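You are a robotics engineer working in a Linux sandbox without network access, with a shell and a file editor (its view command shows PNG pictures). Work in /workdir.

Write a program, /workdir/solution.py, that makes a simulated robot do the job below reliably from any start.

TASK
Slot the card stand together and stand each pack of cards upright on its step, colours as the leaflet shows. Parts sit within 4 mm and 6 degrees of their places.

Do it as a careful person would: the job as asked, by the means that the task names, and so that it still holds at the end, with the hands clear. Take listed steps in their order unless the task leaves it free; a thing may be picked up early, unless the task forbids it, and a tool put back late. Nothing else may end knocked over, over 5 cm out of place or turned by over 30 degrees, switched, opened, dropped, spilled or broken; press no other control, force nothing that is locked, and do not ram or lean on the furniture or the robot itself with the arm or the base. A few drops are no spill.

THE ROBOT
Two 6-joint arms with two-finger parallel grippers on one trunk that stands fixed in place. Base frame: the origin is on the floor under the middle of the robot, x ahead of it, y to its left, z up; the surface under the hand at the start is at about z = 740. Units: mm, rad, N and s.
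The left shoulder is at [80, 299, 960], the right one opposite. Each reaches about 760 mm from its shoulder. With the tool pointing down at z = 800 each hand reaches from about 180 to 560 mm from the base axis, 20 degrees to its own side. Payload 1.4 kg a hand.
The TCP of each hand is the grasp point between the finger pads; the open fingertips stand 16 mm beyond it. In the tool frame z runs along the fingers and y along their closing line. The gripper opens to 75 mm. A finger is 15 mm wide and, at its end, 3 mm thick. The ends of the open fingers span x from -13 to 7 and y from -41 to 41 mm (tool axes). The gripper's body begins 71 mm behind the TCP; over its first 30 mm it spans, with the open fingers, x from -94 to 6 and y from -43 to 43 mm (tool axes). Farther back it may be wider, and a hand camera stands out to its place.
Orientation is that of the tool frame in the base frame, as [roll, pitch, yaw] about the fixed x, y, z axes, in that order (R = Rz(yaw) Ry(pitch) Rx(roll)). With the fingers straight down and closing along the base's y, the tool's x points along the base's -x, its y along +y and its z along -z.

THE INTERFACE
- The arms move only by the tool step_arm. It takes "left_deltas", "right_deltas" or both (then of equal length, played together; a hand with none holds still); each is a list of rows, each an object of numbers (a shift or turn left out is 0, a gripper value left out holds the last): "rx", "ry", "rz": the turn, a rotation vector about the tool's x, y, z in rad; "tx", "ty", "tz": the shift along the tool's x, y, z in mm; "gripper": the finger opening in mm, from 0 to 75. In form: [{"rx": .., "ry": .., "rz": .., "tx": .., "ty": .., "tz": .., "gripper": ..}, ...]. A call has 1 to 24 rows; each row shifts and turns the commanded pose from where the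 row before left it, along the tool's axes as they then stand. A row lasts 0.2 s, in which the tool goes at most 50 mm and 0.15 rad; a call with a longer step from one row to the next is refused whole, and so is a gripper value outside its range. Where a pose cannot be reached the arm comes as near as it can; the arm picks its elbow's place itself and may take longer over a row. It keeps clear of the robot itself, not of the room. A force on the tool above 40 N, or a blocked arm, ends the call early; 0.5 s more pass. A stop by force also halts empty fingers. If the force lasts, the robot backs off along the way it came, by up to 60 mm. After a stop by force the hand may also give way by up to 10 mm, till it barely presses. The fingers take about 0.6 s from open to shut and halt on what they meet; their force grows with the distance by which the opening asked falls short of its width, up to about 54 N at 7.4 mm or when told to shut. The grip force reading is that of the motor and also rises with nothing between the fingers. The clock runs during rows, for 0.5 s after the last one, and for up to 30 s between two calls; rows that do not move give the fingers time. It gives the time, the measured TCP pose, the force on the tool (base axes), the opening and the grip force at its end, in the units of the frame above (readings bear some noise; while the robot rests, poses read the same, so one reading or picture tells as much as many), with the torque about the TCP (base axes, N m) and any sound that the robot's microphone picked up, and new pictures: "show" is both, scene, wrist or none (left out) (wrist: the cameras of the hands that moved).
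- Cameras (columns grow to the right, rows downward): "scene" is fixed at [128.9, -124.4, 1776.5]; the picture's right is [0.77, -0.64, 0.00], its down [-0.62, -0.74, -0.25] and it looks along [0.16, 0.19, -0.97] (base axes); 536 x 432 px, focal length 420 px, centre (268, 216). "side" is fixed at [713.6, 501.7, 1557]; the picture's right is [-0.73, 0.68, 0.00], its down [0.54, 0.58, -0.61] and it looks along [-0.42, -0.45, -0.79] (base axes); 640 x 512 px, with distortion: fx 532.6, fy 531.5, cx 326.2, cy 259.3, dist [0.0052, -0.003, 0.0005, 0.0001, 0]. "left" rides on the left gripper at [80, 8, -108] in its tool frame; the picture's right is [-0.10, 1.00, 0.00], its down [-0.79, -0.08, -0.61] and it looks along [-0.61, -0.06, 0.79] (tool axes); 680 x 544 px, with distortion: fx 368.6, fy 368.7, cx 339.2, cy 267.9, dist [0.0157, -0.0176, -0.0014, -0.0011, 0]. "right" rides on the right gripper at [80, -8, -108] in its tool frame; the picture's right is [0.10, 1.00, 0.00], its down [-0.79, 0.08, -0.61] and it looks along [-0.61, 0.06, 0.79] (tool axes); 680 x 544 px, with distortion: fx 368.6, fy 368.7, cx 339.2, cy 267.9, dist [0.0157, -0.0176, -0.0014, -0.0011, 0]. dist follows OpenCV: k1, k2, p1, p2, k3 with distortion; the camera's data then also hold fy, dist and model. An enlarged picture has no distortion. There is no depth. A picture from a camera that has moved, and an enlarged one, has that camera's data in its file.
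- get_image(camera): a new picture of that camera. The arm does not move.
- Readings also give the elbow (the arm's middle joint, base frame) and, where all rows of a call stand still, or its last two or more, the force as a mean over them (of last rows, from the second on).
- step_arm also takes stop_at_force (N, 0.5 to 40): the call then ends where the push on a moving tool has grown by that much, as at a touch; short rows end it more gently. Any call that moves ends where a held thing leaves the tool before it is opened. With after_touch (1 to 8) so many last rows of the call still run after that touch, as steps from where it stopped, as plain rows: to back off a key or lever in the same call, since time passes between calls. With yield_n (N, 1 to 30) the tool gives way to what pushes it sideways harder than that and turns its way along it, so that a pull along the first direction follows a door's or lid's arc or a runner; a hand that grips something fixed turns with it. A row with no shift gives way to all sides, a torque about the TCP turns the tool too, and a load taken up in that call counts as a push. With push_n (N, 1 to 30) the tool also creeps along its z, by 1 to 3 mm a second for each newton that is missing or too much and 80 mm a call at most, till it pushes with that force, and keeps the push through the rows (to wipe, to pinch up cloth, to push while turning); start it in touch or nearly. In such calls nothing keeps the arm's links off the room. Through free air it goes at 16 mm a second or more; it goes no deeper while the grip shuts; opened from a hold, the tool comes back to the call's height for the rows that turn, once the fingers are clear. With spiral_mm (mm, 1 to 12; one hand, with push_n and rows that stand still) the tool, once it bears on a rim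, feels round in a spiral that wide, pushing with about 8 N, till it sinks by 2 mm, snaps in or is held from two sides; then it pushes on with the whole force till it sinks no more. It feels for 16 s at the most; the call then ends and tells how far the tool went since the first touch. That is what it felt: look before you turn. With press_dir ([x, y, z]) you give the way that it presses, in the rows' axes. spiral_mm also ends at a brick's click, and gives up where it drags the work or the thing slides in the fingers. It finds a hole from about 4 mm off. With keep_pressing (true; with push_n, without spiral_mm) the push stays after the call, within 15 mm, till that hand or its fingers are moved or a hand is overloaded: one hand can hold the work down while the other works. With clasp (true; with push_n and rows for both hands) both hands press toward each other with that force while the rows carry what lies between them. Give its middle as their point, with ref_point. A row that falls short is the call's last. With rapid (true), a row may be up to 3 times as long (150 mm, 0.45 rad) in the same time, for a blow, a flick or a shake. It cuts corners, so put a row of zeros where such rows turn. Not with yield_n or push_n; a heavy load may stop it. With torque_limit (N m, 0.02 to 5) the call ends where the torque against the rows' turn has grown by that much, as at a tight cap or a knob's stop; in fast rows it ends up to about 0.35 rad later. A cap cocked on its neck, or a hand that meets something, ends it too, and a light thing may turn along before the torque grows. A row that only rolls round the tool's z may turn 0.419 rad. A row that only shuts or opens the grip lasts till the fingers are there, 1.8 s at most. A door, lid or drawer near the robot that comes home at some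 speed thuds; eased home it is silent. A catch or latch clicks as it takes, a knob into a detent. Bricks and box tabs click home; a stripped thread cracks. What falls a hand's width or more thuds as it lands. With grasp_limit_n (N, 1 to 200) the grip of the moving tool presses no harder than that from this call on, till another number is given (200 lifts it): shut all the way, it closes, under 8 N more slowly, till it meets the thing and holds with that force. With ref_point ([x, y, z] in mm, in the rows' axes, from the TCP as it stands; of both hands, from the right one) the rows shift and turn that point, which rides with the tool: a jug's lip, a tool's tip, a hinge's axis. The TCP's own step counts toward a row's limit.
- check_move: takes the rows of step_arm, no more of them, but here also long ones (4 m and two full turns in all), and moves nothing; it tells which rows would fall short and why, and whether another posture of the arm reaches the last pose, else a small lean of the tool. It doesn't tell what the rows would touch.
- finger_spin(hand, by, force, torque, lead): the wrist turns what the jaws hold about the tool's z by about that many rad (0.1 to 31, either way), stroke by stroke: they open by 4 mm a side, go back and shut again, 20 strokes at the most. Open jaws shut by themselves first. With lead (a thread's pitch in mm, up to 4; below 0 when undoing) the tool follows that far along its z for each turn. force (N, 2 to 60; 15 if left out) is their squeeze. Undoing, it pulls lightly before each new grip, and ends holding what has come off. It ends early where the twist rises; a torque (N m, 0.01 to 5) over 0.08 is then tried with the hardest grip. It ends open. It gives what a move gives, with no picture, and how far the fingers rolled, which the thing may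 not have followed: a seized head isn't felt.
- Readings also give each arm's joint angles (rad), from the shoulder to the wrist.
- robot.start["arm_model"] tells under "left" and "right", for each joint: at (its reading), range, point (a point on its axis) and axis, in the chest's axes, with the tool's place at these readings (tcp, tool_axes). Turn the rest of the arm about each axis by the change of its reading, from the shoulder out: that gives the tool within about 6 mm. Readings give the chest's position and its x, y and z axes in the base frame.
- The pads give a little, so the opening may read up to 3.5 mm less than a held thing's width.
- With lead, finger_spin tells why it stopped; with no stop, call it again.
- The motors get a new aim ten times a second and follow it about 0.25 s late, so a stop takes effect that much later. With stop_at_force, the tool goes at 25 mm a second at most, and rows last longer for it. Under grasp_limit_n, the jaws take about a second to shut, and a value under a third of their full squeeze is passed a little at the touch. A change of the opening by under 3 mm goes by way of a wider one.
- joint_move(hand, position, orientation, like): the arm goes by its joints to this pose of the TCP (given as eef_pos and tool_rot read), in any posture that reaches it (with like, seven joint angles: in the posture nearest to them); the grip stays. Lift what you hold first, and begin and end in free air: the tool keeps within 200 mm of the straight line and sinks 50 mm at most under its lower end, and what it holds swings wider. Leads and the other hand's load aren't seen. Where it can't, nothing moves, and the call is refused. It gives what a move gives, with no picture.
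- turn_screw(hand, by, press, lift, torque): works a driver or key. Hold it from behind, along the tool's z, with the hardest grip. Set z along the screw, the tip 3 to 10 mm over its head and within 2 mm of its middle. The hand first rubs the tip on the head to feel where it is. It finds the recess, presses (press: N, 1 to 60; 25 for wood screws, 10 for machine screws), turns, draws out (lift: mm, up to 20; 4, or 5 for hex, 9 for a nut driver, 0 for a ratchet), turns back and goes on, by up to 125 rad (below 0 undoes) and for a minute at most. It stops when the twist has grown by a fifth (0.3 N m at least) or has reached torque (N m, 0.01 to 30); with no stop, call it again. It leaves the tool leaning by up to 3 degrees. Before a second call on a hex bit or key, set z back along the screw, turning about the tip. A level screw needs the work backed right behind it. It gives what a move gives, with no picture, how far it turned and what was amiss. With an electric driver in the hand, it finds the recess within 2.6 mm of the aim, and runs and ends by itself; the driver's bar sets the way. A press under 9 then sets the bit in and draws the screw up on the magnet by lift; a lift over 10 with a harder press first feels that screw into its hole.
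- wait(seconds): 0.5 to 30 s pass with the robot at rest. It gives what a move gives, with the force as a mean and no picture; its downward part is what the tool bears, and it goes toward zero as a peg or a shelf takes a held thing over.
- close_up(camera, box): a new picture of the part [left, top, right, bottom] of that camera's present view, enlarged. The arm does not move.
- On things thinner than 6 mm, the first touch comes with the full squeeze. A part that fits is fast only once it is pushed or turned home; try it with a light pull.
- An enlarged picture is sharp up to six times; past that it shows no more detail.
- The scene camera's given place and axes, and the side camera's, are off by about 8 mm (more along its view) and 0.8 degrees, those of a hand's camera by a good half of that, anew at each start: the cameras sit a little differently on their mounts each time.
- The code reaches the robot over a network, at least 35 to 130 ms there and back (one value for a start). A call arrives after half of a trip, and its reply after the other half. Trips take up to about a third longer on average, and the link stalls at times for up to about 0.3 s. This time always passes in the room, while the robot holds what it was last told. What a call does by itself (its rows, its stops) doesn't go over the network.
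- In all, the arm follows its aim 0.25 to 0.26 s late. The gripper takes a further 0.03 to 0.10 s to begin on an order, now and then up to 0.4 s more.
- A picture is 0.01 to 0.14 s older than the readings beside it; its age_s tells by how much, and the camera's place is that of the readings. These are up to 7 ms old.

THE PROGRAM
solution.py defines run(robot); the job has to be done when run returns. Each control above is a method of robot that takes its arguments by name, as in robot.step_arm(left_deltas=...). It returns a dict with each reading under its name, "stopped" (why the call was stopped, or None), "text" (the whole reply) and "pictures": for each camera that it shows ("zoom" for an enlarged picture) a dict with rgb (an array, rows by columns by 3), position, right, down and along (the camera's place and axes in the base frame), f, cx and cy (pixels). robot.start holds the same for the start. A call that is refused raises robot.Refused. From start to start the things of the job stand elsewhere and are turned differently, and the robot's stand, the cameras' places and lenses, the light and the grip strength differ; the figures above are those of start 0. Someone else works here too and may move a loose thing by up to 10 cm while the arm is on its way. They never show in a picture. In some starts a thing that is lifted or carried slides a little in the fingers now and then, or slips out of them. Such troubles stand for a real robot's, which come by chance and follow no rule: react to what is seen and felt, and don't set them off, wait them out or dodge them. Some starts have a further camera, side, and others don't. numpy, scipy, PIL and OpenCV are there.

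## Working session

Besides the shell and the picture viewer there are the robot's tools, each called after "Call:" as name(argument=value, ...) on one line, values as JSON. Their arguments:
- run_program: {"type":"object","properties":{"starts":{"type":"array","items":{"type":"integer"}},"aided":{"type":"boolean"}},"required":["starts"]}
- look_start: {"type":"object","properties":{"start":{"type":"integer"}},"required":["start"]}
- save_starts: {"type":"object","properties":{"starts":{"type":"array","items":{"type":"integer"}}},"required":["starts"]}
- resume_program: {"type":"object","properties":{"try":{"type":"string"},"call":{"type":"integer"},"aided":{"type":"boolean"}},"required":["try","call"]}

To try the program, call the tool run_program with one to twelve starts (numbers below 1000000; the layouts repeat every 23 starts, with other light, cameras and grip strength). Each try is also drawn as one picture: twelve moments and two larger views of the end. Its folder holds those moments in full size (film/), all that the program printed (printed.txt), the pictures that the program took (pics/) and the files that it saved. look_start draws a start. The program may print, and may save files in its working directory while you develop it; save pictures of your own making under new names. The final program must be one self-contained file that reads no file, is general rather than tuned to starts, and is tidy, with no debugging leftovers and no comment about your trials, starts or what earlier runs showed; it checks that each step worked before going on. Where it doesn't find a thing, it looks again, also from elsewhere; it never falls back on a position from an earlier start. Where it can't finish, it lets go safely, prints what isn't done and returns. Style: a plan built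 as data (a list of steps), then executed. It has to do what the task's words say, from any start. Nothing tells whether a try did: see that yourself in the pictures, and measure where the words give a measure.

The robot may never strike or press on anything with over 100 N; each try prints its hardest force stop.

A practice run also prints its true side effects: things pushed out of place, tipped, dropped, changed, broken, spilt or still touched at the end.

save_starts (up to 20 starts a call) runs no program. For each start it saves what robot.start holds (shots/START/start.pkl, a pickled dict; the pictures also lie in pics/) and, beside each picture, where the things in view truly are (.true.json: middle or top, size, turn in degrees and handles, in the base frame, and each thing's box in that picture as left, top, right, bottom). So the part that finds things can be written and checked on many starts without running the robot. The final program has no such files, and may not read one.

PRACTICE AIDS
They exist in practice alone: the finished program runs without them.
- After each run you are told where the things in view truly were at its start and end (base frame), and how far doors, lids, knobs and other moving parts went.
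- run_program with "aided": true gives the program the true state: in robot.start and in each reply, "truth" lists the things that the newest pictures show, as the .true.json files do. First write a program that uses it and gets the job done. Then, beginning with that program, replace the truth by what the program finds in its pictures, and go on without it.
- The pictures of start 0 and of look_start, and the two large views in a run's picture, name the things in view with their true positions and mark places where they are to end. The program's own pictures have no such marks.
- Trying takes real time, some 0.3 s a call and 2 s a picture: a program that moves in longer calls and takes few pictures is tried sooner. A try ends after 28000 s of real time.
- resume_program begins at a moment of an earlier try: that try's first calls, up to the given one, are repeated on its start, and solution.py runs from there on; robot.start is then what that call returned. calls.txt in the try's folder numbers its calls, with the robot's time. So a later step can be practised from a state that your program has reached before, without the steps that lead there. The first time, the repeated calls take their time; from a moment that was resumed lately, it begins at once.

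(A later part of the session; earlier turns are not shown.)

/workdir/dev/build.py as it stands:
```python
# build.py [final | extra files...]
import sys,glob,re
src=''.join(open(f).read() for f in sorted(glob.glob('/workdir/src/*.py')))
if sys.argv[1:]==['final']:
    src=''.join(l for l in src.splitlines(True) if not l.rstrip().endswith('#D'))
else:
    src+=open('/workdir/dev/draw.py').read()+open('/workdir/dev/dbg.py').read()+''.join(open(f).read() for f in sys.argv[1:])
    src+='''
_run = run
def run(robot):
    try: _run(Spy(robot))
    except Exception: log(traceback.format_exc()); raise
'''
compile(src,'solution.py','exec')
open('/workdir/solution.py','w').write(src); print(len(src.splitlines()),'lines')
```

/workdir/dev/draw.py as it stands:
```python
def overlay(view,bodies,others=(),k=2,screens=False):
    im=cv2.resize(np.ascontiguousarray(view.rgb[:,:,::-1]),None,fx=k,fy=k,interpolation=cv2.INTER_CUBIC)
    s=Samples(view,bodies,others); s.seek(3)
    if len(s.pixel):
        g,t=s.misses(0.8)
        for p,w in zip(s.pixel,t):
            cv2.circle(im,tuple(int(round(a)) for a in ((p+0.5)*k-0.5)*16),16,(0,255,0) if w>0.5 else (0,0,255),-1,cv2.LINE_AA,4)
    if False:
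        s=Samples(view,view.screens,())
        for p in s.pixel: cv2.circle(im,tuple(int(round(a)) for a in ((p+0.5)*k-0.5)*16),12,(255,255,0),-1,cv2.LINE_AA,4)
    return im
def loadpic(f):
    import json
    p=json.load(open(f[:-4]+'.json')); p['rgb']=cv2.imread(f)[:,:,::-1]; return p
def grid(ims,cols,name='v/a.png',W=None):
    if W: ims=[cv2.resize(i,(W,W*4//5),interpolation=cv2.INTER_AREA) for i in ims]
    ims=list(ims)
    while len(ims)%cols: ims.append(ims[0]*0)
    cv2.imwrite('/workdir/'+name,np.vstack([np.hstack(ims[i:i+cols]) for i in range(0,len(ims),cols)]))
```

Call:
run_program(starts=[0,1,2,3,4,6,7,8,9,11,12,15], aided=true)

```text
start 0: the program ran to its end; ended at 1020 s after 475 calls; force stops 0; side effects: none; picture: runs/029_start0/film.png
truly, at the start (base frame, mm): card stand base middle [436.0, 74.0, 749.0], turned 85.0 degrees; stepped cheek middle [401.0, 446.0, 838.0], turned -90.0 degrees; stepped cheek middle [399.0, -267.0, 838.0], turned -91.0 degrees; teal name slat middle [302.0, 327.0, 790.0], turned -90.0 degrees; plain slat middle [342.0, 327.0, 790.0], turned -90.0 degrees; plain slat middle [382.0, 327.0, 790.0], turned -90.0 degrees; plain slat middle [422.0, 328.0, 790.0], turned -90.0 degrees; plain slat middle [462.0, 328.0, 790.0], turned -90.0 degrees; plain slat middle [502.0, 328.0, 790.0], turned -90.0 degrees; yellow notecard pack middle [401.0, -151.0, 793.0], turned -91.0 degrees; pink notecard pack middle [498.0, -152.0, 793.0], turned -91.0 degrees; green notecard pack middle [303.0, -150.0, 793.0], turned -91.0 degrees; purple notecard pack middle [352.0, -150.0, 793.0], turned -91.0 degrees; blue notecard pack middle [449.0, -152.0, 793.0], turned -91.0 degrees; slat tray middle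 [402.0, 358.0, 756.0], turned -90.0 degrees; card pack tray middle [400.0, -187.0, 756.0], turned -91.0 degrees
truly, at the end (base frame, mm): card stand base middle [361.0, 52.0, 749.0], turned -90.0 degrees; stepped cheek middle [361.0, 97.0, 837.0], turned -90.0 degrees; stepped cheek middle [361.0, 7.0, 837.0], turned -90.0 degrees; teal name slat middle [308.0, 52.0, 802.0], turned -90.0 degrees; plain slat middle [330.0, 52.0, 828.0], turned -90.0 degrees; plain slat middle [351.0, 52.0, 854.0], turned -90.0 degrees; plain slat middle [384.0, 213.0, 760.0], turned -81.0 degrees; plain slat middle [392.0, 51.0, 906.0], turned -90.0 degrees; plain slat middle [413.0, 52.0, 932.0], turned -90.0 degrees; yellow notecard pack middle [318.0, 50.0, 859.0], turned -90.0 degrees; pink notecard pack middle [340.0, 51.0, 885.0], turned -90.0 degrees; green notecard pack middle [361.0, 49.0, 911.0], turned -91.0 degrees; purple notecard pack middle [311.0, -139.0, 774.0], turned -90.0 degrees; blue notecard pack middle [449.0, -151.0, 793.0], turned -91.0 degrees; slat tray middle [401.0, 358.0, 756.0], turned -90.0 degrees; card pack tray middle [400.0, -187.0, 756.0], turned -91.0 degrees

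start 1: the program ran to its end; ended at 1262 s after 548 calls; force stops 0; side effects: none; picture: runs/029_start1/film.png
truly, at the start (base frame, mm): card stand base middle [507.0, 34.0, 749.0], turned 112.0 degrees; stepped cheek middle [500.0, 393.0, 838.0], turned -90.0 degrees; stepped cheek middle [529.0, -312.0, 838.0], turned -78.0 degrees; teal name slat middle [400.0, 275.0, 790.0], turned -90.0 degrees; plain slat middle [440.0, 275.0, 790.0], turned -90.0 degrees; plain slat middle [480.0, 275.0, 790.0], turned -90.0 degrees; plain slat middle [520.0, 275.0, 790.0], turned -90.0 degrees; plain slat middle [560.0, 275.0, 790.0], turned -90.0 degrees; plain slat middle [600.0, 275.0, 790.0], turned -90.0 degrees; yellow notecard pack middle [506.0, -199.0, 793.0], turned -78.0 degrees; pink notecard pack middle [602.0, -179.0, 793.0], turned -78.0 degrees; green notecard pack middle [410.0, -218.0, 793.0], turned -78.0 degrees; purple notecard pack middle [458.0, -209.0, 793.0], turned -78.0 degrees; blue notecard pack middle [554.0, -189.0, 793.0], turned -78.0 degrees; card pack tray middle [513.0, -234.0, 756.0], turned -78.0 degrees; slat tray middle [500.0, 305.0, 756.0], turned -90.0 degrees
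truly, at the end (base frame, mm): card stand base middle [413.0, 4.0, 749.0], turned -89.0 degrees; stepped cheek middle [413.0, 49.0, 837.0], turned -89.0 degrees; stepped cheek middle [415.0, -41.0, 837.0], turned -89.0 degrees; teal name slat middle [358.0, 135.0, 793.0], turned -94.0 degrees; plain slat middle [382.0, 3.0, 828.0], turned -89.0 degrees; plain slat middle [403.0, 4.0, 854.0], turned -89.0 degrees; plain slat middle [424.0, 4.0, 880.0], turned -89.0 degrees; plain slat middle [445.0, 4.0, 906.0], turned -88.0 degrees; plain slat middle [466.0, 5.0, 932.0], turned -89.0 degrees; yellow notecard pack middle [370.0, 2.0, 859.0], turned -88.0 degrees; pink notecard pack middle [392.0, 2.0, 885.0], turned -89.0 degrees; green notecard pack middle [413.0, 4.0, 911.0], turned -89.0 degrees; purple notecard pack middle [435.0, 3.0, 937.0], turned -88.0 degrees; blue notecard pack middle [495.0, -197.0, 774.0], turned -78.0 degrees; slat tray middle [499.0, 305.0, 756.0], turned -90.0 degrees; card pack tray middle [509.0, -234.0, 756.0], turned -78.0 degrees

start 2: the program ran to its end; ended at 257 s after 122 calls; force stops 0; side effects: none; picture: runs/029_start2/film.png
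truly, at the start (base frame, mm): card stand base middle [409.0, 52.0, 749.0], turned 82.0 degrees; stepped cheek middle [444.0, 401.0, 838.0], turned -90.0 degrees; stepped cheek middle [486.0, -288.0, 838.0], turned -78.0 degrees; teal name slat middle [344.0, 283.0, 790.0], turned -90.0 degrees; plain slat middle [384.0, 283.0, 790.0], turned -90.0 degrees; plain slat middle [424.0, 283.0, 790.0], turned -90.0 degrees; plain slat middle [464.0, 283.0, 790.0], turned -90.0 degrees; plain slat middle [504.0, 283.0, 790.0], turned -90.0 degrees; plain slat middle [544.0, 283.0, 790.0], turned -90.0 degrees; yellow notecard pack middle [462.0, -174.0, 793.0], turned -78.0 degrees; pink notecard pack middle [558.0, -154.0, 793.0], turned -78.0 degrees; green notecard pack middle [366.0, -194.0, 793.0], turned -78.0 degrees; purple notecard pack middle [414.0, -184.0, 793.0], turned -78.0 degrees; blue notecard pack middle [510.0, -164.0, 793.0], turned -78.0 degrees; slat tray middle [444.0, 313.0, 756.0], turned -90.0 degrees; card pack tray middle [470.0, -209.0, 756.0], turned -78.0 degrees
truly, at the end (base frame, mm): card stand base middle [382.0, 24.0, 749.0], turned -89.0 degrees; stepped cheek middle [536.0, 88.0, 753.0], turned -179.0 degrees; stepped cheek middle [509.0, -8.0, 752.0], turned 102.0 degrees; teal name slat middle [344.0, 283.0, 790.0], turned -90.0 degrees; plain slat middle [384.0, 283.0, 790.0], turned -90.0 degrees; plain slat middle [425.0, 283.0, 790.0], turned -90.0 degrees; plain slat middle [464.0, 283.0, 790.0], turned -90.0 degrees; plain slat middle [504.0, 283.0, 790.0], turned -90.0 degrees; plain slat middle [544.0, 284.0, 790.0], turned -90.0 degrees; yellow notecard pack middle [463.0, -174.0, 793.0], turned -78.0 degrees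; pink notecard pack middle [558.0, -155.0, 793.0], turned -78.0 degrees; green notecard pack middle [366.0, -194.0, 793.0], turned -78.0 degrees; purple notecard pack middle [414.0, -184.0, 793.0], turned -78.0 degrees; blue notecard pack middle [511.0, -167.0, 793.0], turned -78.0 degrees; slat tray middle [444.0, 313.0, 756.0], turned -90.0 degrees; card pack tray middle [470.0, -209.0, 756.0], turned -78.0 degrees

start 3: the program ran to its end; ended at 202 s after 100 calls; force stops 0; side effects: stand cheek a was dropped, not set down; stand cheek b was dropped, not set down; picture: runs/029_start3/film.png
truly, at the start (base frame, mm): card stand base middle [449.0, 15.0, 749.0], turned -17.0 degrees; stepped cheek middle [491.0, 353.0, 838.0], turned -85.0 degrees; stepped cheek middle [520.0, -356.0, 838.0], turned -86.0 degrees; teal name slat middle [403.0, 226.0, 790.0], turned -85.0 degrees; plain slat middle [443.0, 230.0, 790.0], turned -85.0 degrees; plain slat middle [483.0, 234.0, 790.0], turned -85.0 degrees; plain slat middle [523.0, 237.0, 790.0], turned -85.0 degrees; plain slat middle [562.0, 241.0, 790.0], turned -85.0 degrees; plain slat middle [602.0, 245.0, 790.0], turned -85.0 degrees; yellow notecard pack middle [512.0, -241.0, 793.0], turned -86.0 degrees; pink notecard pack middle [610.0, -234.0, 793.0], turned -86.0 degrees; green notecard pack middle [414.0, -247.0, 793.0], turned -86.0 degrees; purple notecard pack middle [463.0, -244.0, 793.0], turned -86.0 degrees; blue notecard pack middle [561.0, -238.0, 793.0], turned -86.0 degrees; slat tray middle [500.0, 265.0, 756.0], turned -85.0 degrees; card pack tray middle [514.0, -277.0, 756.0], turned -86.0 degrees
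truly, at the end (base frame, mm): card stand base middle [413.0, -18.0, 749.0], turned -90.0 degrees; stepped cheek middle [637.0, 210.0, 788.0], turned 171.0 degrees; stepped cheek middle [590.0, 5.0, 743.0], turned -55.0 degrees; teal name slat middle [403.0, 226.0, 790.0], turned -85.0 degrees; plain slat middle [443.0, 230.0, 790.0], turned -85.0 degrees; plain slat middle [483.0, 233.0, 790.0], turned -85.0 degrees; plain slat middle [523.0, 237.0, 790.0], turned -85.0 degrees; plain slat middle [562.0, 241.0, 790.0], turned -85.0 degrees; plain slat middle [599.0, 246.0, 790.0], turned -85.0 degrees; yellow notecard pack middle [512.0, -241.0, 793.0], turned -86.0 degrees; pink notecard pack middle [610.0, -234.0, 793.0], turned -86.0 degrees; green notecard pack middle [414.0, -247.0, 793.0], turned -86.0 degrees; purple notecard pack middle [463.0, -244.0, 793.0], turned -86.0 degrees; blue notecard pack middle [561.0, -238.0, 793.0], turned -86.0 degrees; slat tray middle [500.0, 265.0, 756.0], turned -85.0 degrees; card pack tray middle [514.0, -277.0, 756.0], turned -86.0 degrees

start 4: the program ran to its end; ended at 788 s after 363 calls; force stops 0; side effects: stand pack yellow on the floor; picture: runs/029_start4/film.png
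truly, at the start (base frame, mm): card stand base middle [435.0, -9.0, 749.0], turned 161.0 degrees; stepped cheek middle [485.0, 343.0, 838.0], turned -83.0 degrees; stepped cheek middle [505.0, -355.0, 838.0], turned -95.0 degrees; teal name slat middle [400.0, 214.0, 790.0], turned -83.0 degrees; plain slat middle [439.0, 219.0, 790.0], turned -83.0 degrees; plain slat middle [479.0, 223.0, 790.0], turned -83.0 degrees; plain slat middle [519.0, 228.0, 790.0], turned -83.0 degrees; plain slat middle [559.0, 233.0, 790.0], turned -83.0 degrees; plain slat middle [598.0, 238.0, 790.0], turned -83.0 degrees; yellow notecard pack middle [514.0, -239.0, 793.0], turned -95.0 degrees; pink notecard pack middle [612.0, -247.0, 793.0], turned -95.0 degrees; green notecard pack middle [417.0, -231.0, 793.0], turned -95.0 degrees; purple notecard pack middle [465.0, -235.0, 793.0], turned -95.0 degrees; blue notecard pack middle [563.0, -243.0, 793.0], turned -95.0 degrees; slat tray middle [495.0, 256.0, 756.0], turned -83.0 degrees; card pack tray middle [511.0, -275.0, 756.0], turned -95.0 degrees
truly, at the end (base frame, mm): card stand base middle [409.0, -3.0, 749.0], turned -90.0 degrees; stepped cheek middle [409.0, 42.0, 837.0], turned -90.0 degrees; stepped cheek middle [409.0, -48.0, 837.0], turned -90.0 degrees; teal name slat middle [356.0, -4.0, 802.0], turned -90.0 degrees; plain slat middle [377.0, -3.0, 828.0], turned -90.0 degrees; plain slat middle [398.0, -3.0, 854.0], turned -90.0 degrees; plain slat middle [419.0, -3.0, 880.0], turned -90.0 degrees; plain slat middle [440.0, -3.0, 906.0], turned -90.0 degrees; plain slat middle [514.0, 80.0, 761.0], turned -80.0 degrees; yellow notecard pack middle [239.0, 140.0, 30.0], turned -50.0 degrees; pink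 notecard pack middle [612.0, -247.0, 793.0], turned -95.0 degrees; green notecard pack middle [417.0, -231.0, 793.0], turned -95.0 degrees; purple notecard pack middle [465.0, -235.0, 793.0], turned -95.0 degrees; blue notecard pack middle [563.0, -243.0, 793.0], turned -95.0 degrees; card pack tray middle [511.0, -275.0, 756.0], turned -95.0 degrees

start 6: the program ran to its end; ended at 808 s after 377 calls; force stops 0; side effects: none; picture: runs/029_start6/film.png
truly, at the start (base frame, mm): card stand base middle [460.0, -15.0, 749.0], turned -157.0 degrees; stepped cheek middle [461.0, 352.0, 838.0], turned -101.0 degrees; stepped cheek middle [450.0, -345.0, 838.0], turned -90.0 degrees; teal name slat middle [339.0, 257.0, 790.0], turned -101.0 degrees; plain slat middle [379.0, 249.0, 790.0], turned -101.0 degrees; plain slat middle [418.0, 241.0, 790.0], turned -101.0 degrees; plain slat middle [457.0, 233.0, 790.0], turned -101.0 degrees; plain slat middle [496.0, 225.0, 790.0], turned -101.0 degrees; plain slat middle [535.0, 217.0, 790.0], turned -101.0 degrees; yellow notecard pack middle [450.0, -229.0, 793.0], turned -90.0 degrees; pink notecard pack middle [548.0, -229.0, 793.0], turned -90.0 degrees; green notecard pack middle [352.0, -229.0, 793.0], turned -90.0 degrees; purple notecard pack middle [401.0, -229.0, 793.0], turned -90.0 degrees; blue notecard pack middle [499.0, -229.0, 793.0], turned -90.0 degrees; card pack tray middle [450.0, -265.0, 756.0], turned -90.0 degrees; slat tray middle [443.0, 266.0, 756.0], turned -101.0 degrees
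truly, at the end (base frame, mm): card stand base middle [352.0, -21.0, 749.0], turned -90.0 degrees; stepped cheek middle [351.0, 24.0, 837.0], turned -90.0 degrees; stepped cheek middle [352.0, -66.0, 837.0], turned -90.0 degrees; teal name slat middle [298.0, -21.0, 802.0], turned -89.0 degrees; plain slat middle [321.0, -21.0, 828.0], turned -89.0 degrees; plain slat middle [341.0, -21.0, 854.0], turned -89.0 degrees; plain slat middle [362.0, -21.0, 880.0], turned -89.0 degrees; plain slat middle [383.0, -21.0, 906.0], turned -89.0 degrees; plain slat middle [474.0, 31.0, 743.0], turned -90.0 degrees; yellow notecard pack middle [300.0, -23.0, 859.0], turned -89.0 degrees; pink notecard pack middle [337.0, -70.0, 902.0], turned -89.0 degrees; green notecard pack middle [352.0, -229.0, 793.0], turned -90.0 degrees; purple notecard pack middle [401.0, -229.0, 793.0], turned -90.0 degrees; blue notecard pack middle [499.0, -229.0, 793.0], turned -90.0 degrees; card pack tray middle [450.0, -265.0, 756.0], turned -90.0 degrees; slat tray middle [443.0, 266.0, 756.0], turned -101.0 degrees

start 7: the program ran to its end; ended at 812 s after 378 calls; force stops 0; side effects: stand slat a on the floor; stand pack yellow on the floor; stand pack pink on the floor; picture: runs/029_start7/film.png
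truly, at the start (base frame, mm): card stand base middle [488.0, -123.0, 749.0], turned 10.0 degrees; stepped cheek middle [443.0, 237.0, 838.0], turned -86.0 degrees; stepped cheek middle [447.0, -460.0, 838.0], turned -93.0 degrees; teal name slat middle [351.0, 113.0, 790.0], turned -86.0 degrees; plain slat middle [391.0, 115.0, 790.0], turned -86.0 degrees; plain slat middle [431.0, 118.0, 790.0], turned -86.0 degrees; plain slat middle [471.0, 121.0, 790.0], turned -86.0 degrees; plain slat middle [511.0, 124.0, 790.0], turned -86.0 degrees; plain slat middle [551.0, 126.0, 790.0], turned -86.0 degrees; yellow notecard pack middle [453.0, -344.0, 793.0], turned -93.0 degrees; pink notecard pack middle [551.0, -349.0, 793.0], turned -93.0 degrees; green notecard pack middle [355.0, -339.0, 793.0], turned -93.0 degrees; purple notecard pack middle [404.0, -341.0, 793.0], turned -93.0 degrees; blue notecard pack middle [502.0, -346.0, 793.0], turned -93.0 degrees; card pack tray middle [451.0, -380.0, 756.0], turned -93.0 degrees; slat tray middle [449.0, 149.0, 756.0], turned -86.0 degrees
truly, at the end (base frame, mm): card stand base middle [368.0, -91.0, 749.0], turned -90.0 degrees; stepped cheek middle [367.0, -46.0, 837.0], turned -90.0 degrees; stepped cheek middle [367.0, -136.0, 837.0], turned -90.0 degrees; teal name slat middle [284.0, -104.0, 28.0], turned -153.0 degrees; plain slat middle [336.0, -91.0, 828.0], turned -90.0 degrees; plain slat middle [357.0, -91.0, 854.0], turned -90.0 degrees; plain slat middle [378.0, -91.0, 880.0], turned -90.0 degrees; plain slat middle [399.0, -91.0, 906.0], turned -90.0 degrees; plain slat middle [420.0, -91.0, 932.0], turned -90.0 degrees; yellow notecard pack middle [218.0, -261.0, 6.0], turned 7.0 degrees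; pink notecard pack middle [-602.0, -189.0, 6.0], turned -108.0 degrees; green notecard pack middle [355.0, -339.0, 793.0], turned -93.0 degrees; purple notecard pack middle [404.0, -341.0, 793.0], turned -93.0 degrees; blue notecard pack middle [502.0, -346.0, 793.0], turned -93.0 degrees; card pack tray middle [451.0, -380.0, 756.0], turned -93.0 degrees

start 8: the program ran to its end; ended at 1119 s after 489 calls; force stops 0; side effects: none; picture: runs/029_start8/film.png
truly, at the start (base frame, mm): card stand base middle [544.0, -13.0, 749.0], turned -18.0 degrees; stepped cheek middle [503.0, 356.0, 838.0], turned -95.0 degrees; stepped cheek middle [500.0, -345.0, 838.0], turned -90.0 degrees; teal name slat middle [394.0, 247.0, 790.0], turned -95.0 degrees; plain slat middle [434.0, 244.0, 790.0], turned -95.0 degrees; plain slat middle [474.0, 240.0, 790.0], turned -95.0 degrees; plain slat middle [514.0, 237.0, 790.0], turned -95.0 degrees; plain slat middle [553.0, 234.0, 790.0], turned -95.0 degrees; plain slat middle [593.0, 231.0, 790.0], turned -95.0 degrees; yellow notecard pack middle [500.0, -229.0, 793.0], turned -90.0 degrees; pink notecard pack middle [598.0, -229.0, 793.0], turned -90.0 degrees; green notecard pack middle [402.0, -229.0, 793.0], turned -90.0 degrees; purple notecard pack middle [451.0, -229.0, 793.0], turned -90.0 degrees; blue notecard pack middle [549.0, -229.0, 793.0], turned -90.0 degrees; slat tray middle [496.0, 269.0, 756.0], turned -95.0 degrees; card pack tray middle [500.0, -265.0, 756.0], turned -90.0 degrees
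truly, at the end (base frame, mm): card stand base middle [403.0, 4.0, 749.0], turned -90.0 degrees; stepped cheek middle [404.0, 50.0, 837.0], turned -90.0 degrees; stepped cheek middle [404.0, -41.0, 837.0], turned -90.0 degrees; teal name slat middle [351.0, 4.0, 802.0], turned -90.0 degrees; plain slat middle [372.0, 4.0, 828.0], turned -90.0 degrees; plain slat middle [392.0, -182.0, 828.0], turned 131.0 degrees; plain slat middle [414.0, 4.0, 880.0], turned -90.0 degrees; plain slat middle [435.0, 5.0, 906.0], turned -90.0 degrees; plain slat middle [456.0, 5.0, 932.0], turned -90.0 degrees; yellow notecard pack middle [363.0, 4.0, 859.0], turned -90.0 degrees; pink notecard pack middle [383.0, 4.0, 885.0], turned -90.0 degrees; green notecard pack middle [402.0, -228.0, 793.0], turned -90.0 degrees; purple notecard pack middle [451.0, -229.0, 793.0], turned -90.0 degrees; blue notecard pack middle [549.0, -229.0, 793.0], turned -90.0 degrees; card pack tray middle [500.0, -265.0, 756.0], turned -90.0 degrees; slat tray middle [499.0, 268.0, 756.0], turned -95.0 degrees
While trying to stand its pack on step 3: the fingers missed the pack
While trying to stand its pack on step 3: the fingers missed the pack
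While trying to stand its pack on step 3: the fingers missed the pack
While trying to stand its pack on step 3: the fingers missed the pack
While trying to stand its pack on step 3: the fingers missed the pack
While trying to stand its pack on step 3: the fingers missed the pack
Stopped because the fingers missed the pack. Not done: stand its pack on step 3; stand its pack on step 4; stand its pack on step 5; see that all is in place; draw the hands back.

start 9: the program ran to its end; ended at 198 s after 98 calls; force stops 0; side effects: none; picture: runs/029_start9/film.png
truly, at the start (base frame, mm): card stand base middle [503.0, -5.0, 749.0], turned 168.0 degrees; stepped cheek middle [502.0, 349.0, 838.0], turned -93.0 degrees; stepped cheek middle [502.0, -339.0, 838.0], turned -91.0 degrees; teal name slat middle [397.0, 236.0, 790.0], turned -93.0 degrees; plain slat middle [437.0, 234.0, 790.0], turned -93.0 degrees; plain slat middle [477.0, 232.0, 790.0], turned -93.0 degrees; plain slat middle [517.0, 230.0, 790.0], turned -93.0 degrees; plain slat middle [557.0, 229.0, 790.0], turned -93.0 degrees; plain slat middle [597.0, 227.0, 790.0], turned -93.0 degrees; yellow notecard pack middle [505.0, -223.0, 793.0], turned -91.0 degrees; pink notecard pack middle [603.0, -226.0, 793.0], turned -91.0 degrees; green notecard pack middle [407.0, -221.0, 793.0], turned -91.0 degrees; purple notecard pack middle [456.0, -222.0, 793.0], turned -91.0 degrees; blue notecard pack middle [554.0, -224.0, 793.0], turned -91.0 degrees; slat tray middle [498.0, 261.0, 756.0], turned -93.0 degrees; card pack tray middle [504.0, -259.0, 756.0], turned -91.0 degrees
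truly, at the end (base frame, mm): card stand base middle [406.0, 9.0, 749.0], turned -89.0 degrees; stepped cheek middle [606.0, -5.0, 743.0], turned 89.0 degrees; stepped cheek middle [705.0, -150.0, 743.0], turned -147.0 degrees; teal name slat middle [397.0, 236.0, 790.0], turned -93.0 degrees; plain slat middle [437.0, 234.0, 790.0], turned -93.0 degrees; plain slat middle [477.0, 232.0, 790.0], turned -93.0 degrees; plain slat middle [517.0, 230.0, 790.0], turned -93.0 degrees; plain slat middle [557.0, 229.0, 790.0], turned -93.0 degrees; plain slat middle [597.0, 227.0, 790.0], turned -93.0 degrees; yellow notecard pack middle [505.0, -223.0, 793.0], turned -91.0 degrees; pink notecard pack middle [603.0, -226.0, 793.0], turned -91.0 degrees; green notecard pack middle [407.0, -221.0, 793.0], turned -91.0 degrees; purple notecard pack middle [456.0, -222.0, 793.0], turned -91.0 degrees; blue notecard pack middle [554.0, -224.0, 793.0], turned -91.0 degrees; card pack tray middle [504.0, -259.0, 756.0], turned -91.0 degrees; slat tray middle [498.0, 261.0, 756.0], turned -93.0 degrees

start 11: the program ran to its end; ended at 843 s after 379 calls; force stops 0; side effects: none; picture: runs/029_start11/film.png
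truly, at the start (base frame, mm): card stand base middle [401.0, 36.0, 749.0], turned -101.0 degrees; stepped cheek middle [400.0, 393.0, 838.0], turned -90.0 degrees; stepped cheek middle [404.0, -319.0, 838.0], turned -81.0 degrees; teal name slat middle [300.0, 275.0, 790.0], turned -90.0 degrees; plain slat middle [340.0, 275.0, 790.0], turned -90.0 degrees; plain slat middle [380.0, 275.0, 790.0], turned -90.0 degrees; plain slat middle [420.0, 275.0, 790.0], turned -90.0 degrees; plain slat middle [460.0, 275.0, 790.0], turned -90.0 degrees; plain slat middle [500.0, 275.0, 790.0], turned -90.0 degrees; yellow notecard pack middle [385.0, -204.0, 793.0], turned -81.0 degrees; pink notecard pack middle [482.0, -188.0, 793.0], turned -81.0 degrees; green notecard pack middle [289.0, -220.0, 793.0], turned -81.0 degrees; purple notecard pack middle [337.0, -212.0, 793.0], turned -81.0 degrees; blue notecard pack middle [434.0, -196.0, 793.0], turned -81.0 degrees; card pack tray middle [391.0, -240.0, 756.0], turned -81.0 degrees; slat tray middle [400.0, 305.0, 756.0], turned -90.0 degrees
truly, at the end (base frame, mm): card stand base middle [365.0, 5.0, 749.0], turned -91.0 degrees; stepped cheek middle [366.0, 50.0, 837.0], turned -91.0 degrees; stepped cheek middle [365.0, -40.0, 837.0], turned -91.0 degrees; teal name slat middle [312.0, 6.0, 802.0], turned -91.0 degrees; plain slat middle [333.0, 6.0, 828.0], turned -91.0 degrees; plain slat middle [355.0, 5.0, 854.0], turned -91.0 degrees; plain slat middle [375.0, 5.0, 880.0], turned -91.0 degrees; plain slat middle [500.0, 245.0, 806.0], turned -92.0 degrees; plain slat middle [506.0, 276.0, 790.0], turned -92.0 degrees; yellow notecard pack middle [385.0, -204.0, 793.0], turned -81.0 degrees; pink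 notecard pack middle [482.0, -188.0, 793.0], turned -81.0 degrees; green notecard pack middle [289.0, -220.0, 793.0], turned -81.0 degrees; purple notecard pack middle [337.0, -212.0, 793.0], turned -81.0 degrees; blue notecard pack middle [434.0, -196.0, 793.0], turned -81.0 degrees; slat tray middle [407.0, 305.0, 756.0], turned -90.0 degrees; card pack tray middle [391.0, -240.0, 756.0], turned -81.0 degrees
While trying to slot in slat 6: the fingers missed the slat
While trying to slot in slat 6: the fingers missed the slat
While trying to slot in slat 6: the fingers missed the slat
While trying to slot in slat 6: the fingers missed the slat
While trying to slot in slat 6: the fingers missed the slat
While trying to slot in slat 6: the fingers missed the slat
Stopped because the fingers missed the slat. Not done: slot in slat 6; stand its pack on step 1; stand its pack on step 2; stand its pack on step 3; stand its pack on step 4; stand its pack on step 5; see that all is in place; draw the hands back.

start 12: the program ran to its end; ended at 805 s after 376 calls; force stops 0; side effects: none; picture: runs/029_start12/film.png
truly, at the start (base frame, mm): card stand base middle [422.0, -7.0, 749.0], turned 161.0 degrees; stepped cheek middle [453.0, 341.0, 838.0], turned -92.0 degrees; stepped cheek middle [485.0, -360.0, 838.0], turned -80.0 degrees; teal name slat middle [349.0, 227.0, 790.0], turned -92.0 degrees; plain slat middle [389.0, 226.0, 790.0], turned -92.0 degrees; plain slat middle [429.0, 224.0, 790.0], turned -92.0 degrees; plain slat middle [469.0, 223.0, 790.0], turned -92.0 degrees; plain slat middle [509.0, 221.0, 790.0], turned -92.0 degrees; plain slat middle [549.0, 220.0, 790.0], turned -92.0 degrees; yellow notecard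 pack middle [465.0, -245.0, 793.0], turned -80.0 degrees; pink notecard pack middle [562.0, -229.0, 793.0], turned -80.0 degrees; green notecard pack middle [369.0, -262.0, 793.0], turned -80.0 degrees; purple notecard pack middle [417.0, -254.0, 793.0], turned -80.0 degrees; blue notecard pack middle [514.0, -237.0, 793.0], turned -80.0 degrees; card pack tray middle [471.0, -281.0, 756.0], turned -80.0 degrees; slat tray middle [450.0, 253.0, 756.0], turned -92.0 degrees
truly, at the end (base frame, mm): card stand base middle [368.0, -14.0, 749.0], turned -91.0 degrees; stepped cheek middle [369.0, 31.0, 837.0], turned -91.0 degrees; stepped cheek middle [368.0, -59.0, 837.0], turned -91.0 degrees; teal name slat middle [316.0, -14.0, 802.0], turned -91.0 degrees; plain slat middle [337.0, -14.0, 828.0], turned -91.0 degrees; plain slat middle [358.0, -14.0, 854.0], turned -91.0 degrees; plain slat middle [379.0, -14.0, 880.0], turned -91.0 degrees; plain slat middle [401.0, -14.0, 906.0], turned -91.0 degrees; plain slat middle [495.0, 15.0, 743.0], turned -91.0 degrees; yellow notecard pack middle [327.0, -15.0, 859.0], turned -91.0 degrees; pink notecard pack middle [529.0, -75.0, 751.0], turned -76.0 degrees; green notecard pack middle [369.0, -262.0, 793.0], turned -80.0 degrees; purple notecard pack middle [417.0, -254.0, 793.0], turned -80.0 degrees; blue notecard pack middle [513.0, -237.0, 793.0], turned -80.0 degrees; card pack tray middle [471.0, -281.0, 756.0], turned -80.0 degrees; slat tray middle [450.0, 253.0, 756.0], turned -92.0 degrees

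start 15: the program ran to its end; ended at 940 s after 416 calls; force stops 0; side effects: none; picture: runs/029_start15/film.png
truly, at the start (base frame, mm): card stand base middle [465.0, -99.0, 749.0], turned 33.0 degrees; stepped cheek middle [493.0, 257.0, 838.0], turned -92.0 degrees; stepped cheek middle [494.0, -445.0, 838.0], turned -90.0 degrees; teal name slat middle [390.0, 142.0, 790.0], turned -92.0 degrees; plain slat middle [430.0, 141.0, 790.0], turned -92.0 degrees; plain slat middle [470.0, 140.0, 790.0], turned -92.0 degrees; plain slat middle [510.0, 139.0, 790.0], turned -92.0 degrees; plain slat middle [550.0, 138.0, 790.0], turned -92.0 degrees; plain slat middle [590.0, 136.0, 790.0], turned -92.0 degrees; yellow notecard pack middle [493.0, -329.0, 793.0], turned -90.0 degrees; pink notecard pack middle [591.0, -329.0, 793.0], turned -90.0 degrees; green notecard pack middle [395.0, -330.0, 793.0], turned -90.0 degrees; purple notecard pack middle [444.0, -330.0, 793.0], turned -90.0 degrees; blue notecard pack middle [542.0, -329.0, 793.0], turned -90.0 degrees; card pack tray middle [493.0, -365.0, 756.0], turned -90.0 degrees; slat tray middle [491.0, 169.0, 756.0], turned -92.0 degrees
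truly, at the end (base frame, mm): card stand base middle [398.0, -64.0, 749.0], turned -90.0 degrees; stepped cheek middle [398.0, -19.0, 837.0], turned -90.0 degrees; stepped cheek middle [398.0, -109.0, 837.0], turned -90.0 degrees; teal name slat middle [345.0, -64.0, 802.0], turned -90.0 degrees; plain slat middle [366.0, -64.0, 828.0], turned -90.0 degrees; plain slat middle [388.0, -63.0, 854.0], turned -90.0 degrees; plain slat middle [408.0, -64.0, 880.0], turned -90.0 degrees; plain slat middle [429.0, -63.0, 906.0], turned -90.0 degrees; plain slat middle [522.0, 63.0, 765.0], turned -94.0 degrees; yellow notecard pack middle [356.0, -65.0, 859.0], turned -90.0 degrees; pink notecard pack middle [376.0, -63.0, 885.0], turned -90.0 degrees; green notecard pack middle [394.0, -213.0, 763.0], turned -115.0 degrees; purple notecard pack middle [444.0, -330.0, 793.0], turned -89.0 degrees; blue notecard pack middle [542.0, -329.0, 793.0], turned -89.0 degrees; card pack tray middle [493.0, -365.0, 756.0], turned -89.0 degrees
```

```bash
cd /workdir; python3 dev/build.py final; grep -H DROP runs/029*/log.txt | cut -c1-60; grep -h DROP runs/029_start0/log.txt | head -1 | cut -c1-700; python3 - <<'E'
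import cv2,glob,numpy as np
fs=sorted(glob.glob('/workdir/runs/029*/drop*.png')); ims=[]
for f in fs:
    im=cv2.resize(cv2.imread(f),(400,322),interpolation=cv2.INTER_AREA); cv2.putText(im,f.split('start')[1][:-4],(5,18),0,0.6,(0,255,255),2); ims.append(im)
while len(ims)%5: ims.append(ims[0]*0)
cv2.imwrite('/workdir/v/a.png',np.vstack([np.hstack(ims[i:i+5]) for i in range(0,len(ims),5)]))
E
```

```text
1717 lines
runs/029_start0/log.txt:[269 557s 390s] DROP slat 0.37 [{'na
runs/029_start0/log.txt:[475 1019s 724s] DROP pack 0.15 [{'n
runs/029_start1/log.txt:[178 383s 270s] DROP slat 0.48 [{'na
runs/029_start1/log.txt:[548 1262s 896s] DROP pack 0.09 [{'n
runs/029_start11/log.txt:[283 591s 422s] DROP slat 0.13 [{'n
runs/029_start12/log.txt:[325 685s 494s] DROP slat 0.78 [{'n
runs/029_start12/log.txt:[376 804s 580s] DROP pack 0.36 [{'n
runs/029_start15/log.txt:[327 724s 519s] DROP slat 0.01 [{'n
runs/029_start15/log.txt:[416 939s 686s] DROP pack 0.28 [{'n
runs/029_start2/log.txt:[102 212s 145s] DROP cheek 0.5 [{'na
runs/029_start2/log.txt:[122 256s 172s] DROP cheek 0.68 [{'n
runs/029_start3/log.txt:[80 156s 116s] DROP cheek 0.8 [{'nam
runs/029_start3/log.txt:[100 202s 144s] DROP cheek 0.52 [{'n
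runs/029_start4/log.txt:[343 740s 526s] DROP slat 0.53 [{'na
runs/029_start4/log.txt:[363 787s 556s] DROP pack 0.75 [{'na
runs/029_start6/log.txt:[325 685s 484s] DROP slat 0.77 [{'na
runs/029_start6/log.txt:[377 808s 573s] DROP pack 0.95 [{'na
runs/029_start7/log.txt:[139 276s 195s] DROP slat 0.92 [{'na
runs/029_start7/log.txt:[378 811s 592s] DROP pack 0.83 [{'na
runs/029_start8/log.txt:[215 448s 332s] DROP slat 0.99 [{'na
runs/029_start9/log.txt:[78 152s 108s] DROP cheek 0.47 [{'na
runs/029_start9/log.txt:[98 198s 137s] DROP cheek 0.98 [{'na
[269 557s 390s] DROP slat 0.37 [{'name': 'teal name slat', 'centre': [308.0, 52.0, 802.0], 'size': [150.0, 6.0, 84.0], 'yaw': -90.0, 'tilt': 0, 'foot_top_z': [760.0, 844.0]}, {'name': 'plain slat', 'centre': [329.0, 52.0, 828.0], 'size': [150.0, 6.0, 84.0], 'yaw': -90.0, 'tilt': 0, 'foot_top_z': [786.0, 870.0]}, {'name': 'plain slat', 'centre': [350.0, 51.0, 854.0], 'size': [150.0, 6.0, 84.0], 'yaw': -90.0, 'tilt': 0, 'foot_top_z': [812.0, 896.0]}, {'name': 'plain slat', 'centre': [384.0, 213.0, 760.0], 'size': [150.0, 6.0, 84.0], 'yaw': -81.0, 'tilt': 90, 'foot_top_z': [755.0, 765.0]}, {'name': 'plain slat', 'centre': [462.0, 328.0, 790.0], 'size': [150.0, 6.0, 84.0], 'yaw': -90.0, 'tilt': 
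```

View /workdir/v/a.png

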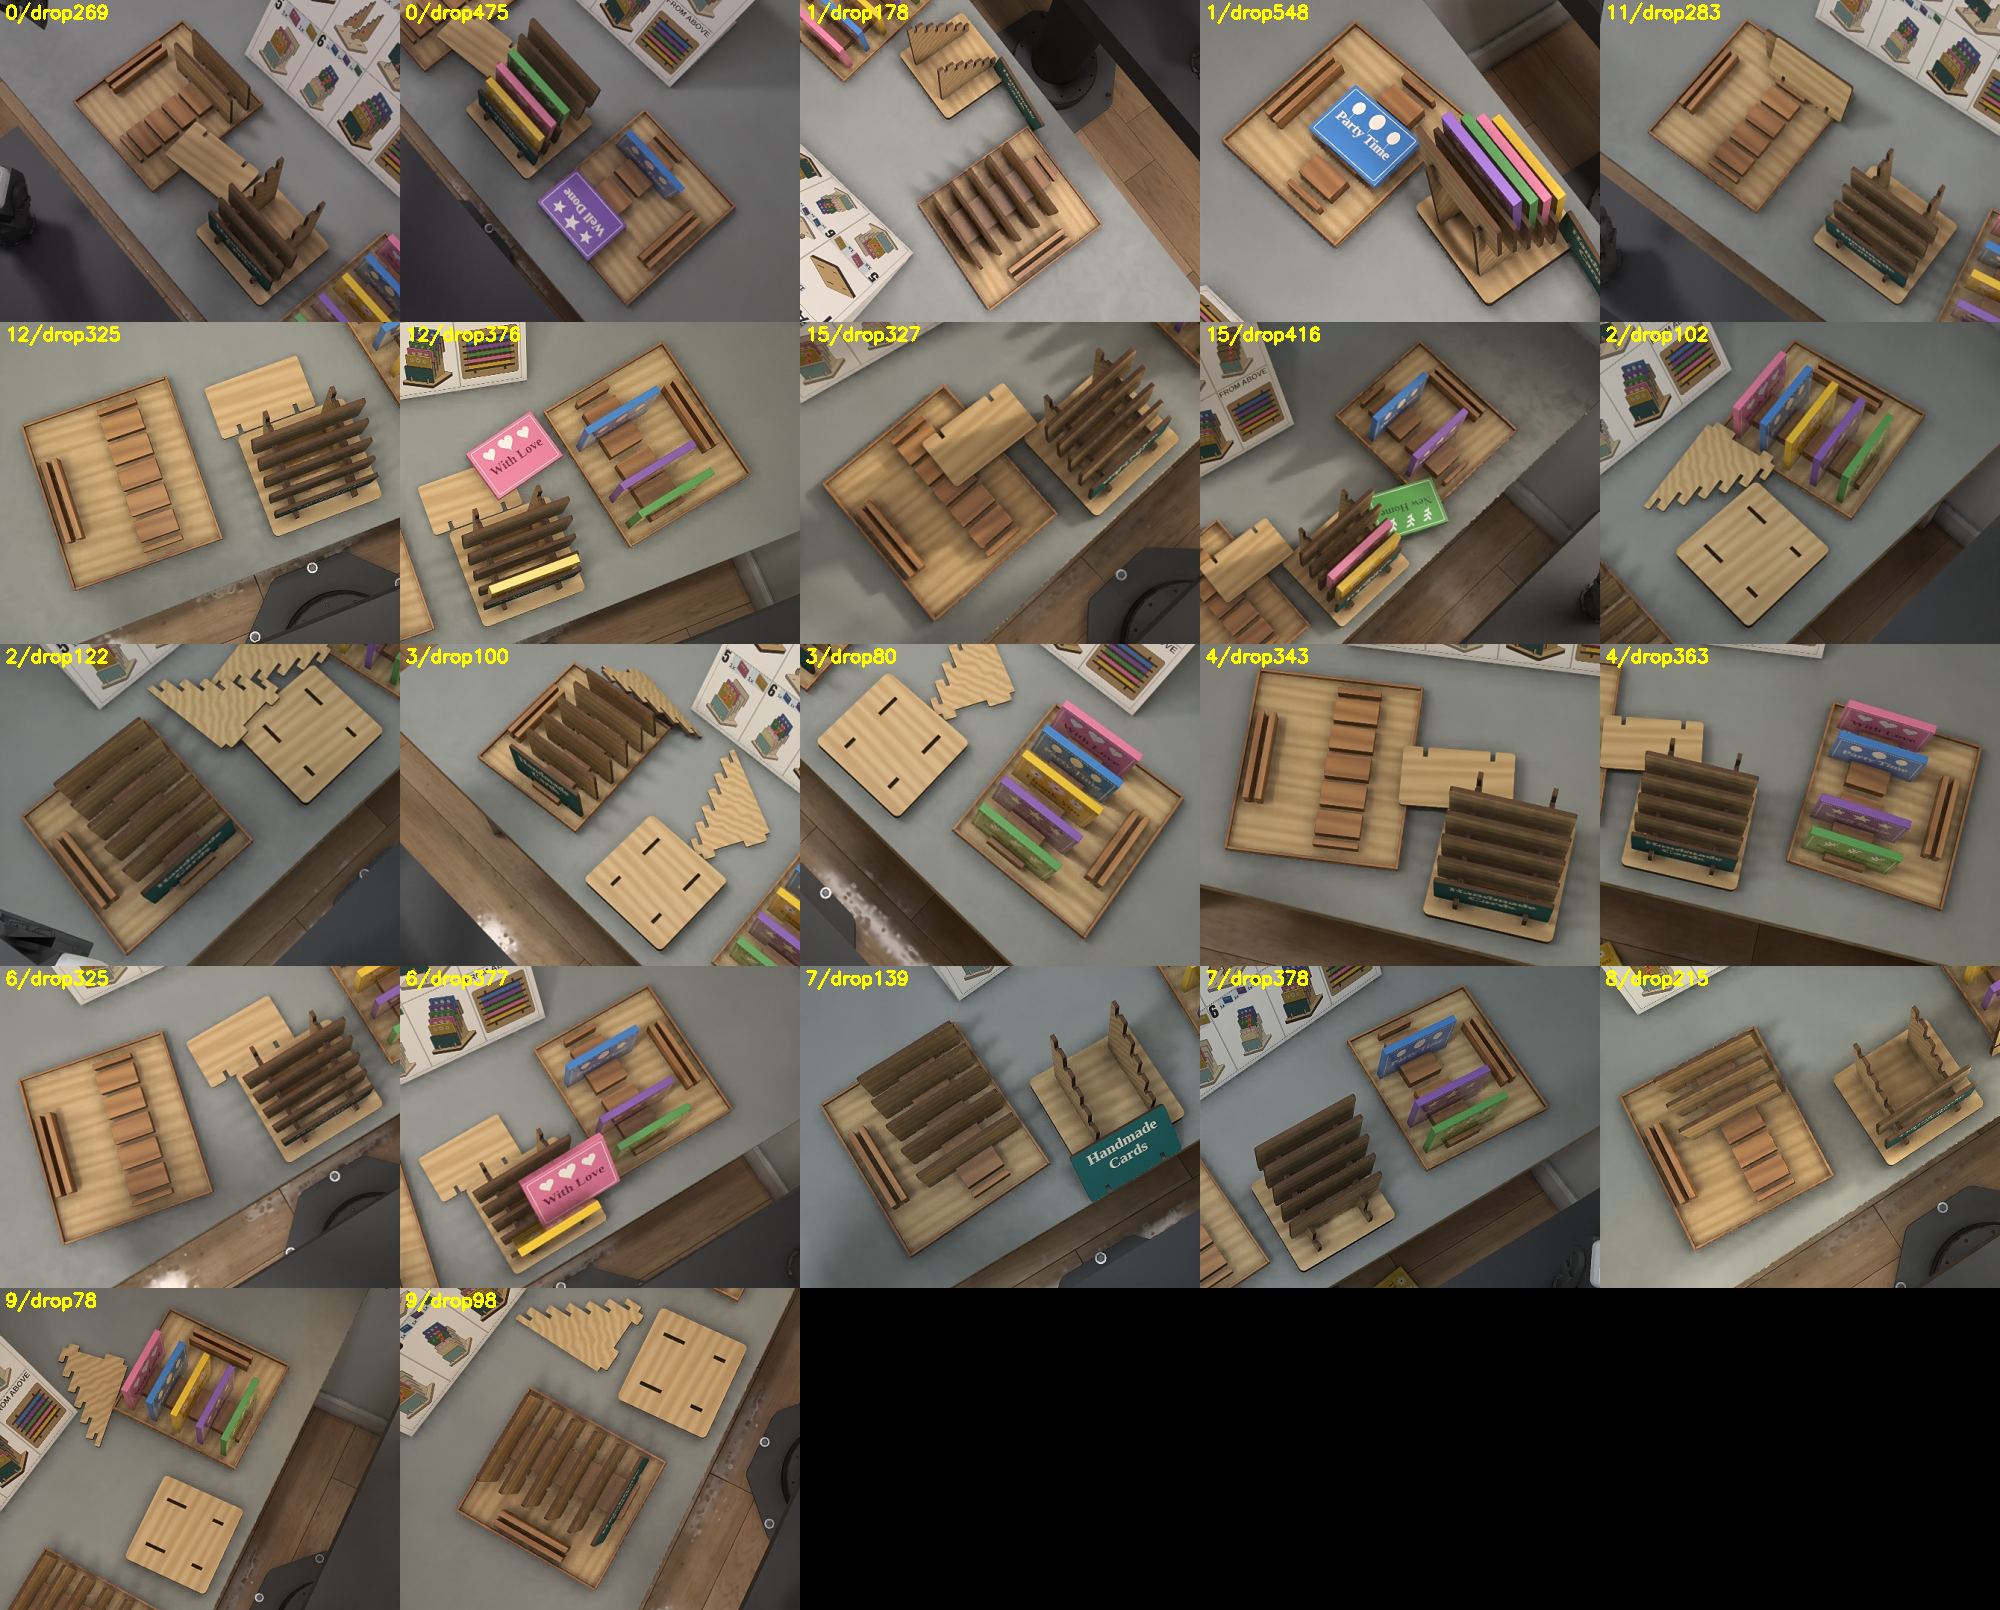

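```bash
cd /workdir && python3 dev/rep.py 027 2>&1 | cut -c1-200; grep -n -B6 -A4 "out of reach" runs/027_start99/log.txt | cut -c1-260 | head -40
```

```text
start92 steps 39 0 106 169 59 88 75 86 106 71 87 68 67 84 108 85 7 0 | match min 0.71 p10 0.83 
     stand its pack on step 1 [418 922s 662s]    hold moved [ -1.94  -2.64 -22.52  -0.66   0.52  -0.7 ] base [358.97  52.02] 0.58
     stand its pack on step 5 [555 1246s 901s]    hold moved [-4.55 -4.03 -7.34 -0.53  0.57 -1.01] base [357.17  52.89] 0.84
start93 steps 40 0 129 78 72 73 72 72 101 79 80 93 114 70 77 76 7 0 | match min 0.70 p10 0.80 
start95 steps 39 0 72 90 65 72 72 72 88 77 106 88 85 68 69 81 7 0 | match min 0.69 p10 0.79 
      slot in slat 6 [318 680s 475s]    hold moved [ 6.85 -2.92 12.4  -1.04 -2.45  1.08] base [403.52 -13.28] 0.2
      slot in slat 6 [321 688s 485s]    hold moved [ -8.28   4.15 -14.31   2.03   2.68  -0.09] base [403.77 -13.04] 0.13
     stand its pack on step 1 [362 790s 556s]    hold moved [  1.83  -2.36 -14.3    0.31  -0.87  -0.6 ] base [403.87 -13.76] 0.36
start97 steps 40 0 75 66 73 121 75 81 86 79 80 82 84 74 86 77 | match min 0.00 p10 0.82 
      slot in cheek 1 [75 150s 109s]    hold moved [ 0.51 -0.87 -8.5  -0.21 -0.67  0.09] base [365.08  65.19] 0.14
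      slot in slat 4 [264 574s 423s]    hold moved [-2.95 -1.06 -3.89 -2.8  -0.09  0.42] base [364.17  65.21] 0.33
     stand its pack on step 4 [472 1052s 774s]    hold moved [ -1.24  -0.28 -20.29  -0.53   0.03  -0.54] base [362.21  64.57] -0.12
     stand its pack on step 5 [507 1141s 835s]    TEXT ['heard: thud', 'stopped in row 10 (right hand): the held thing left the tool; the commanded pose is now the measured one']
     stand its pack on step 5 [507 1141s 835s] TROUBLE the pack slipped out of the fingers
     stand its pack on step 5 [514 1152s 842s] TROUBLE the pack has fallen where it cannot be taken up
     stand its pack on step 5 [518 1158s 847s] TROUBLE the pack has fallen where it cannot be taken up
     stand its pack on step 5 [522 1163s 852s] TROUBLE the pack has fallen where it cannot be taken up
     stand its pack on step 5 [526 1169s 857s] TROUBLE the pack has fallen where it cannot be taken up
     stand its pack on step 5 [530 1174s 861s] TROUBLE the pack has fallen where it cannot be taken up
     stand its pack on step 5 [531 1179s 863s] NOT DONE the pack has fallen where it cannot be taken up
start99 steps 39 0 86 80 81 79 71 78 78 89 87 95 78 96 77 77 30 0 | match min 0.60 p10 0.72 
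      slot in cheek 2 [115 239s 169s]    hold moved [  4.25   0.5  -11.94   0.09  -0.24   0.31] base [358.41 -92.02] 0.33
      slot in slat 1 [148 316s 222s]    TEXT ["right hand out of reach, approached as far as the arm can: row 2 (row 2: the arm would meet the robot's body; short by 7.0 m
      slot in slat 1 [148 316s 222s] TROUBLE the right arm did not get there: out of reach
      slot in slat 3 [221 471s 327s]    hold moved [  0.2   -1.08 -31.54   0.15   0.07   0.28] base [357.25 -93.11] 0.37
     stand its pack on step 3 [436 971s 679s] TROUBLE the base is not where it should be
start102 steps 39 0 110 64 65 71 74 98 88 116 146 70 84 81 80 74 6 0 | match min 0.63 p10 0.83 
      slot in cheek 2 [122 246s 177s]    hold moved [-2.87  0.63 -7.32  0.05  0.86  0.2 ] base [393.77 -85.42] 0.06
     stand its pack on step 4 [499 1140s 799s]    hold moved [ 4.57  0.17 -8.63  1.06 -0.11 -0.6 ] base [391.9  -85.28] 0.22
start105 steps 39 0 48 90 99 77 78 88 99 87 93 82 102 80 72 86 6 0 | match min 0.76 p10 0.84 
start107 steps 41 0 59 111 60 76 81 104 121 98 149 70 114 85 75 101 7 0 | match min 0.70 p10 0.76 
      slot in slat 6 [337 755s 535s]    located left moved [  3.4  -10.84   6.08   0.88   0.2   -0.89] prior [5.26 4.57 4.59 0.9  0.88 0.97] [0.84 0.98]
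      slot in slat 6 [341 768s 541s]    located left moved [-3.61  4.79 -6.32 -1.26 -0.18  0.89] prior [3.6  3.36 3.23 0.62 0.59 0.66] [0.8  0.95]
      slot in slat 6 [341 768s 541s] TROUBLE the slat is not where it should be
      slot in slat 6 [348 786s 551s]    located left moved [-2.22  2.68 -4.84 -1.15 -0.12  0.85] prior [3.48 3.29 3.13 0.6  0.57 0.64] [0.76 0.87]
start109 steps 40 0 67 78 101 76 77 78 71 93 83 70 94 79 109 73 29 0 | match min 0.57 p10 0.70 
      slot in slat 4 [262 551s 403s]    hold moved [ 0.95  1.55 -7.41 -0.92  0.38  0.07] base [421.37 -16.64] -0.22
start114 steps 39 0 54 82 65 82 71 70 73 93 82 71 71 75 81 72 7 0 | match min 0.63 p10 0.84 
     ngs and read the leaflet [32 32s 34s]    located right moved [-6.01 20.04  5.71  2.21  6.85  2.71] prior [19.77 18.13  9.57  2.71  3.17  2.93] [0.92]
153-[141 298s 213s]    shot 47 [0.88] [685 601 137 123]
154-[141 298s 213s]    located left moved [ 0.52  0.84 -0.63 -0.14 -0.08 -0.06] prior [3.85 3.86 2.85 0.66 0.69 0.73] [0.88 0.9 ]
155-[143 307s 216s]    settle left 1.48 sag [-1.21  4.94 -5.8   4.42 -3.31 -0.08]
156-[144 308s 217s]   gripped 4.9 q [-0.58  0.43  2.04  0.5   0.21  0.92]
157-[147 315s 222s]    viewpoint right 220 32 340 0
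158-[147 315s 222s]    travel right via 0 checks 0 ends [59.93 60.  ] goal [ 0.64 -0.87  2.35  1.08 -0.05 -0.01] 32
159:[148 316s 222s]    TEXT ["right hand out of reach, approached as far as the arm can: row 2 (row 2: the arm would meet the robot's body; short by 7.0 mm and 0.0 rad)"]
160:[148 316s 222s] TROUBLE the right arm did not get there: out of reach
161-[148 316s 222s]    viewpoint right 220 32 340 0
162-[148 316s 222s]    travel right via 0 checks 0 ends [60. 60.] goal [ 0.64 -0.87  2.35  1.08 -0.05 -0.01] 32
163-[150 318s 224s]    shot 48 [0.9] [472 427]
164-[150 318s 224s]    located right moved [-1.11 -0.75 -1.8  -0.02 -0.51  0.07] prior [4.53 3.83 3.19 0.78 0.9  0.83] [0.9]
```

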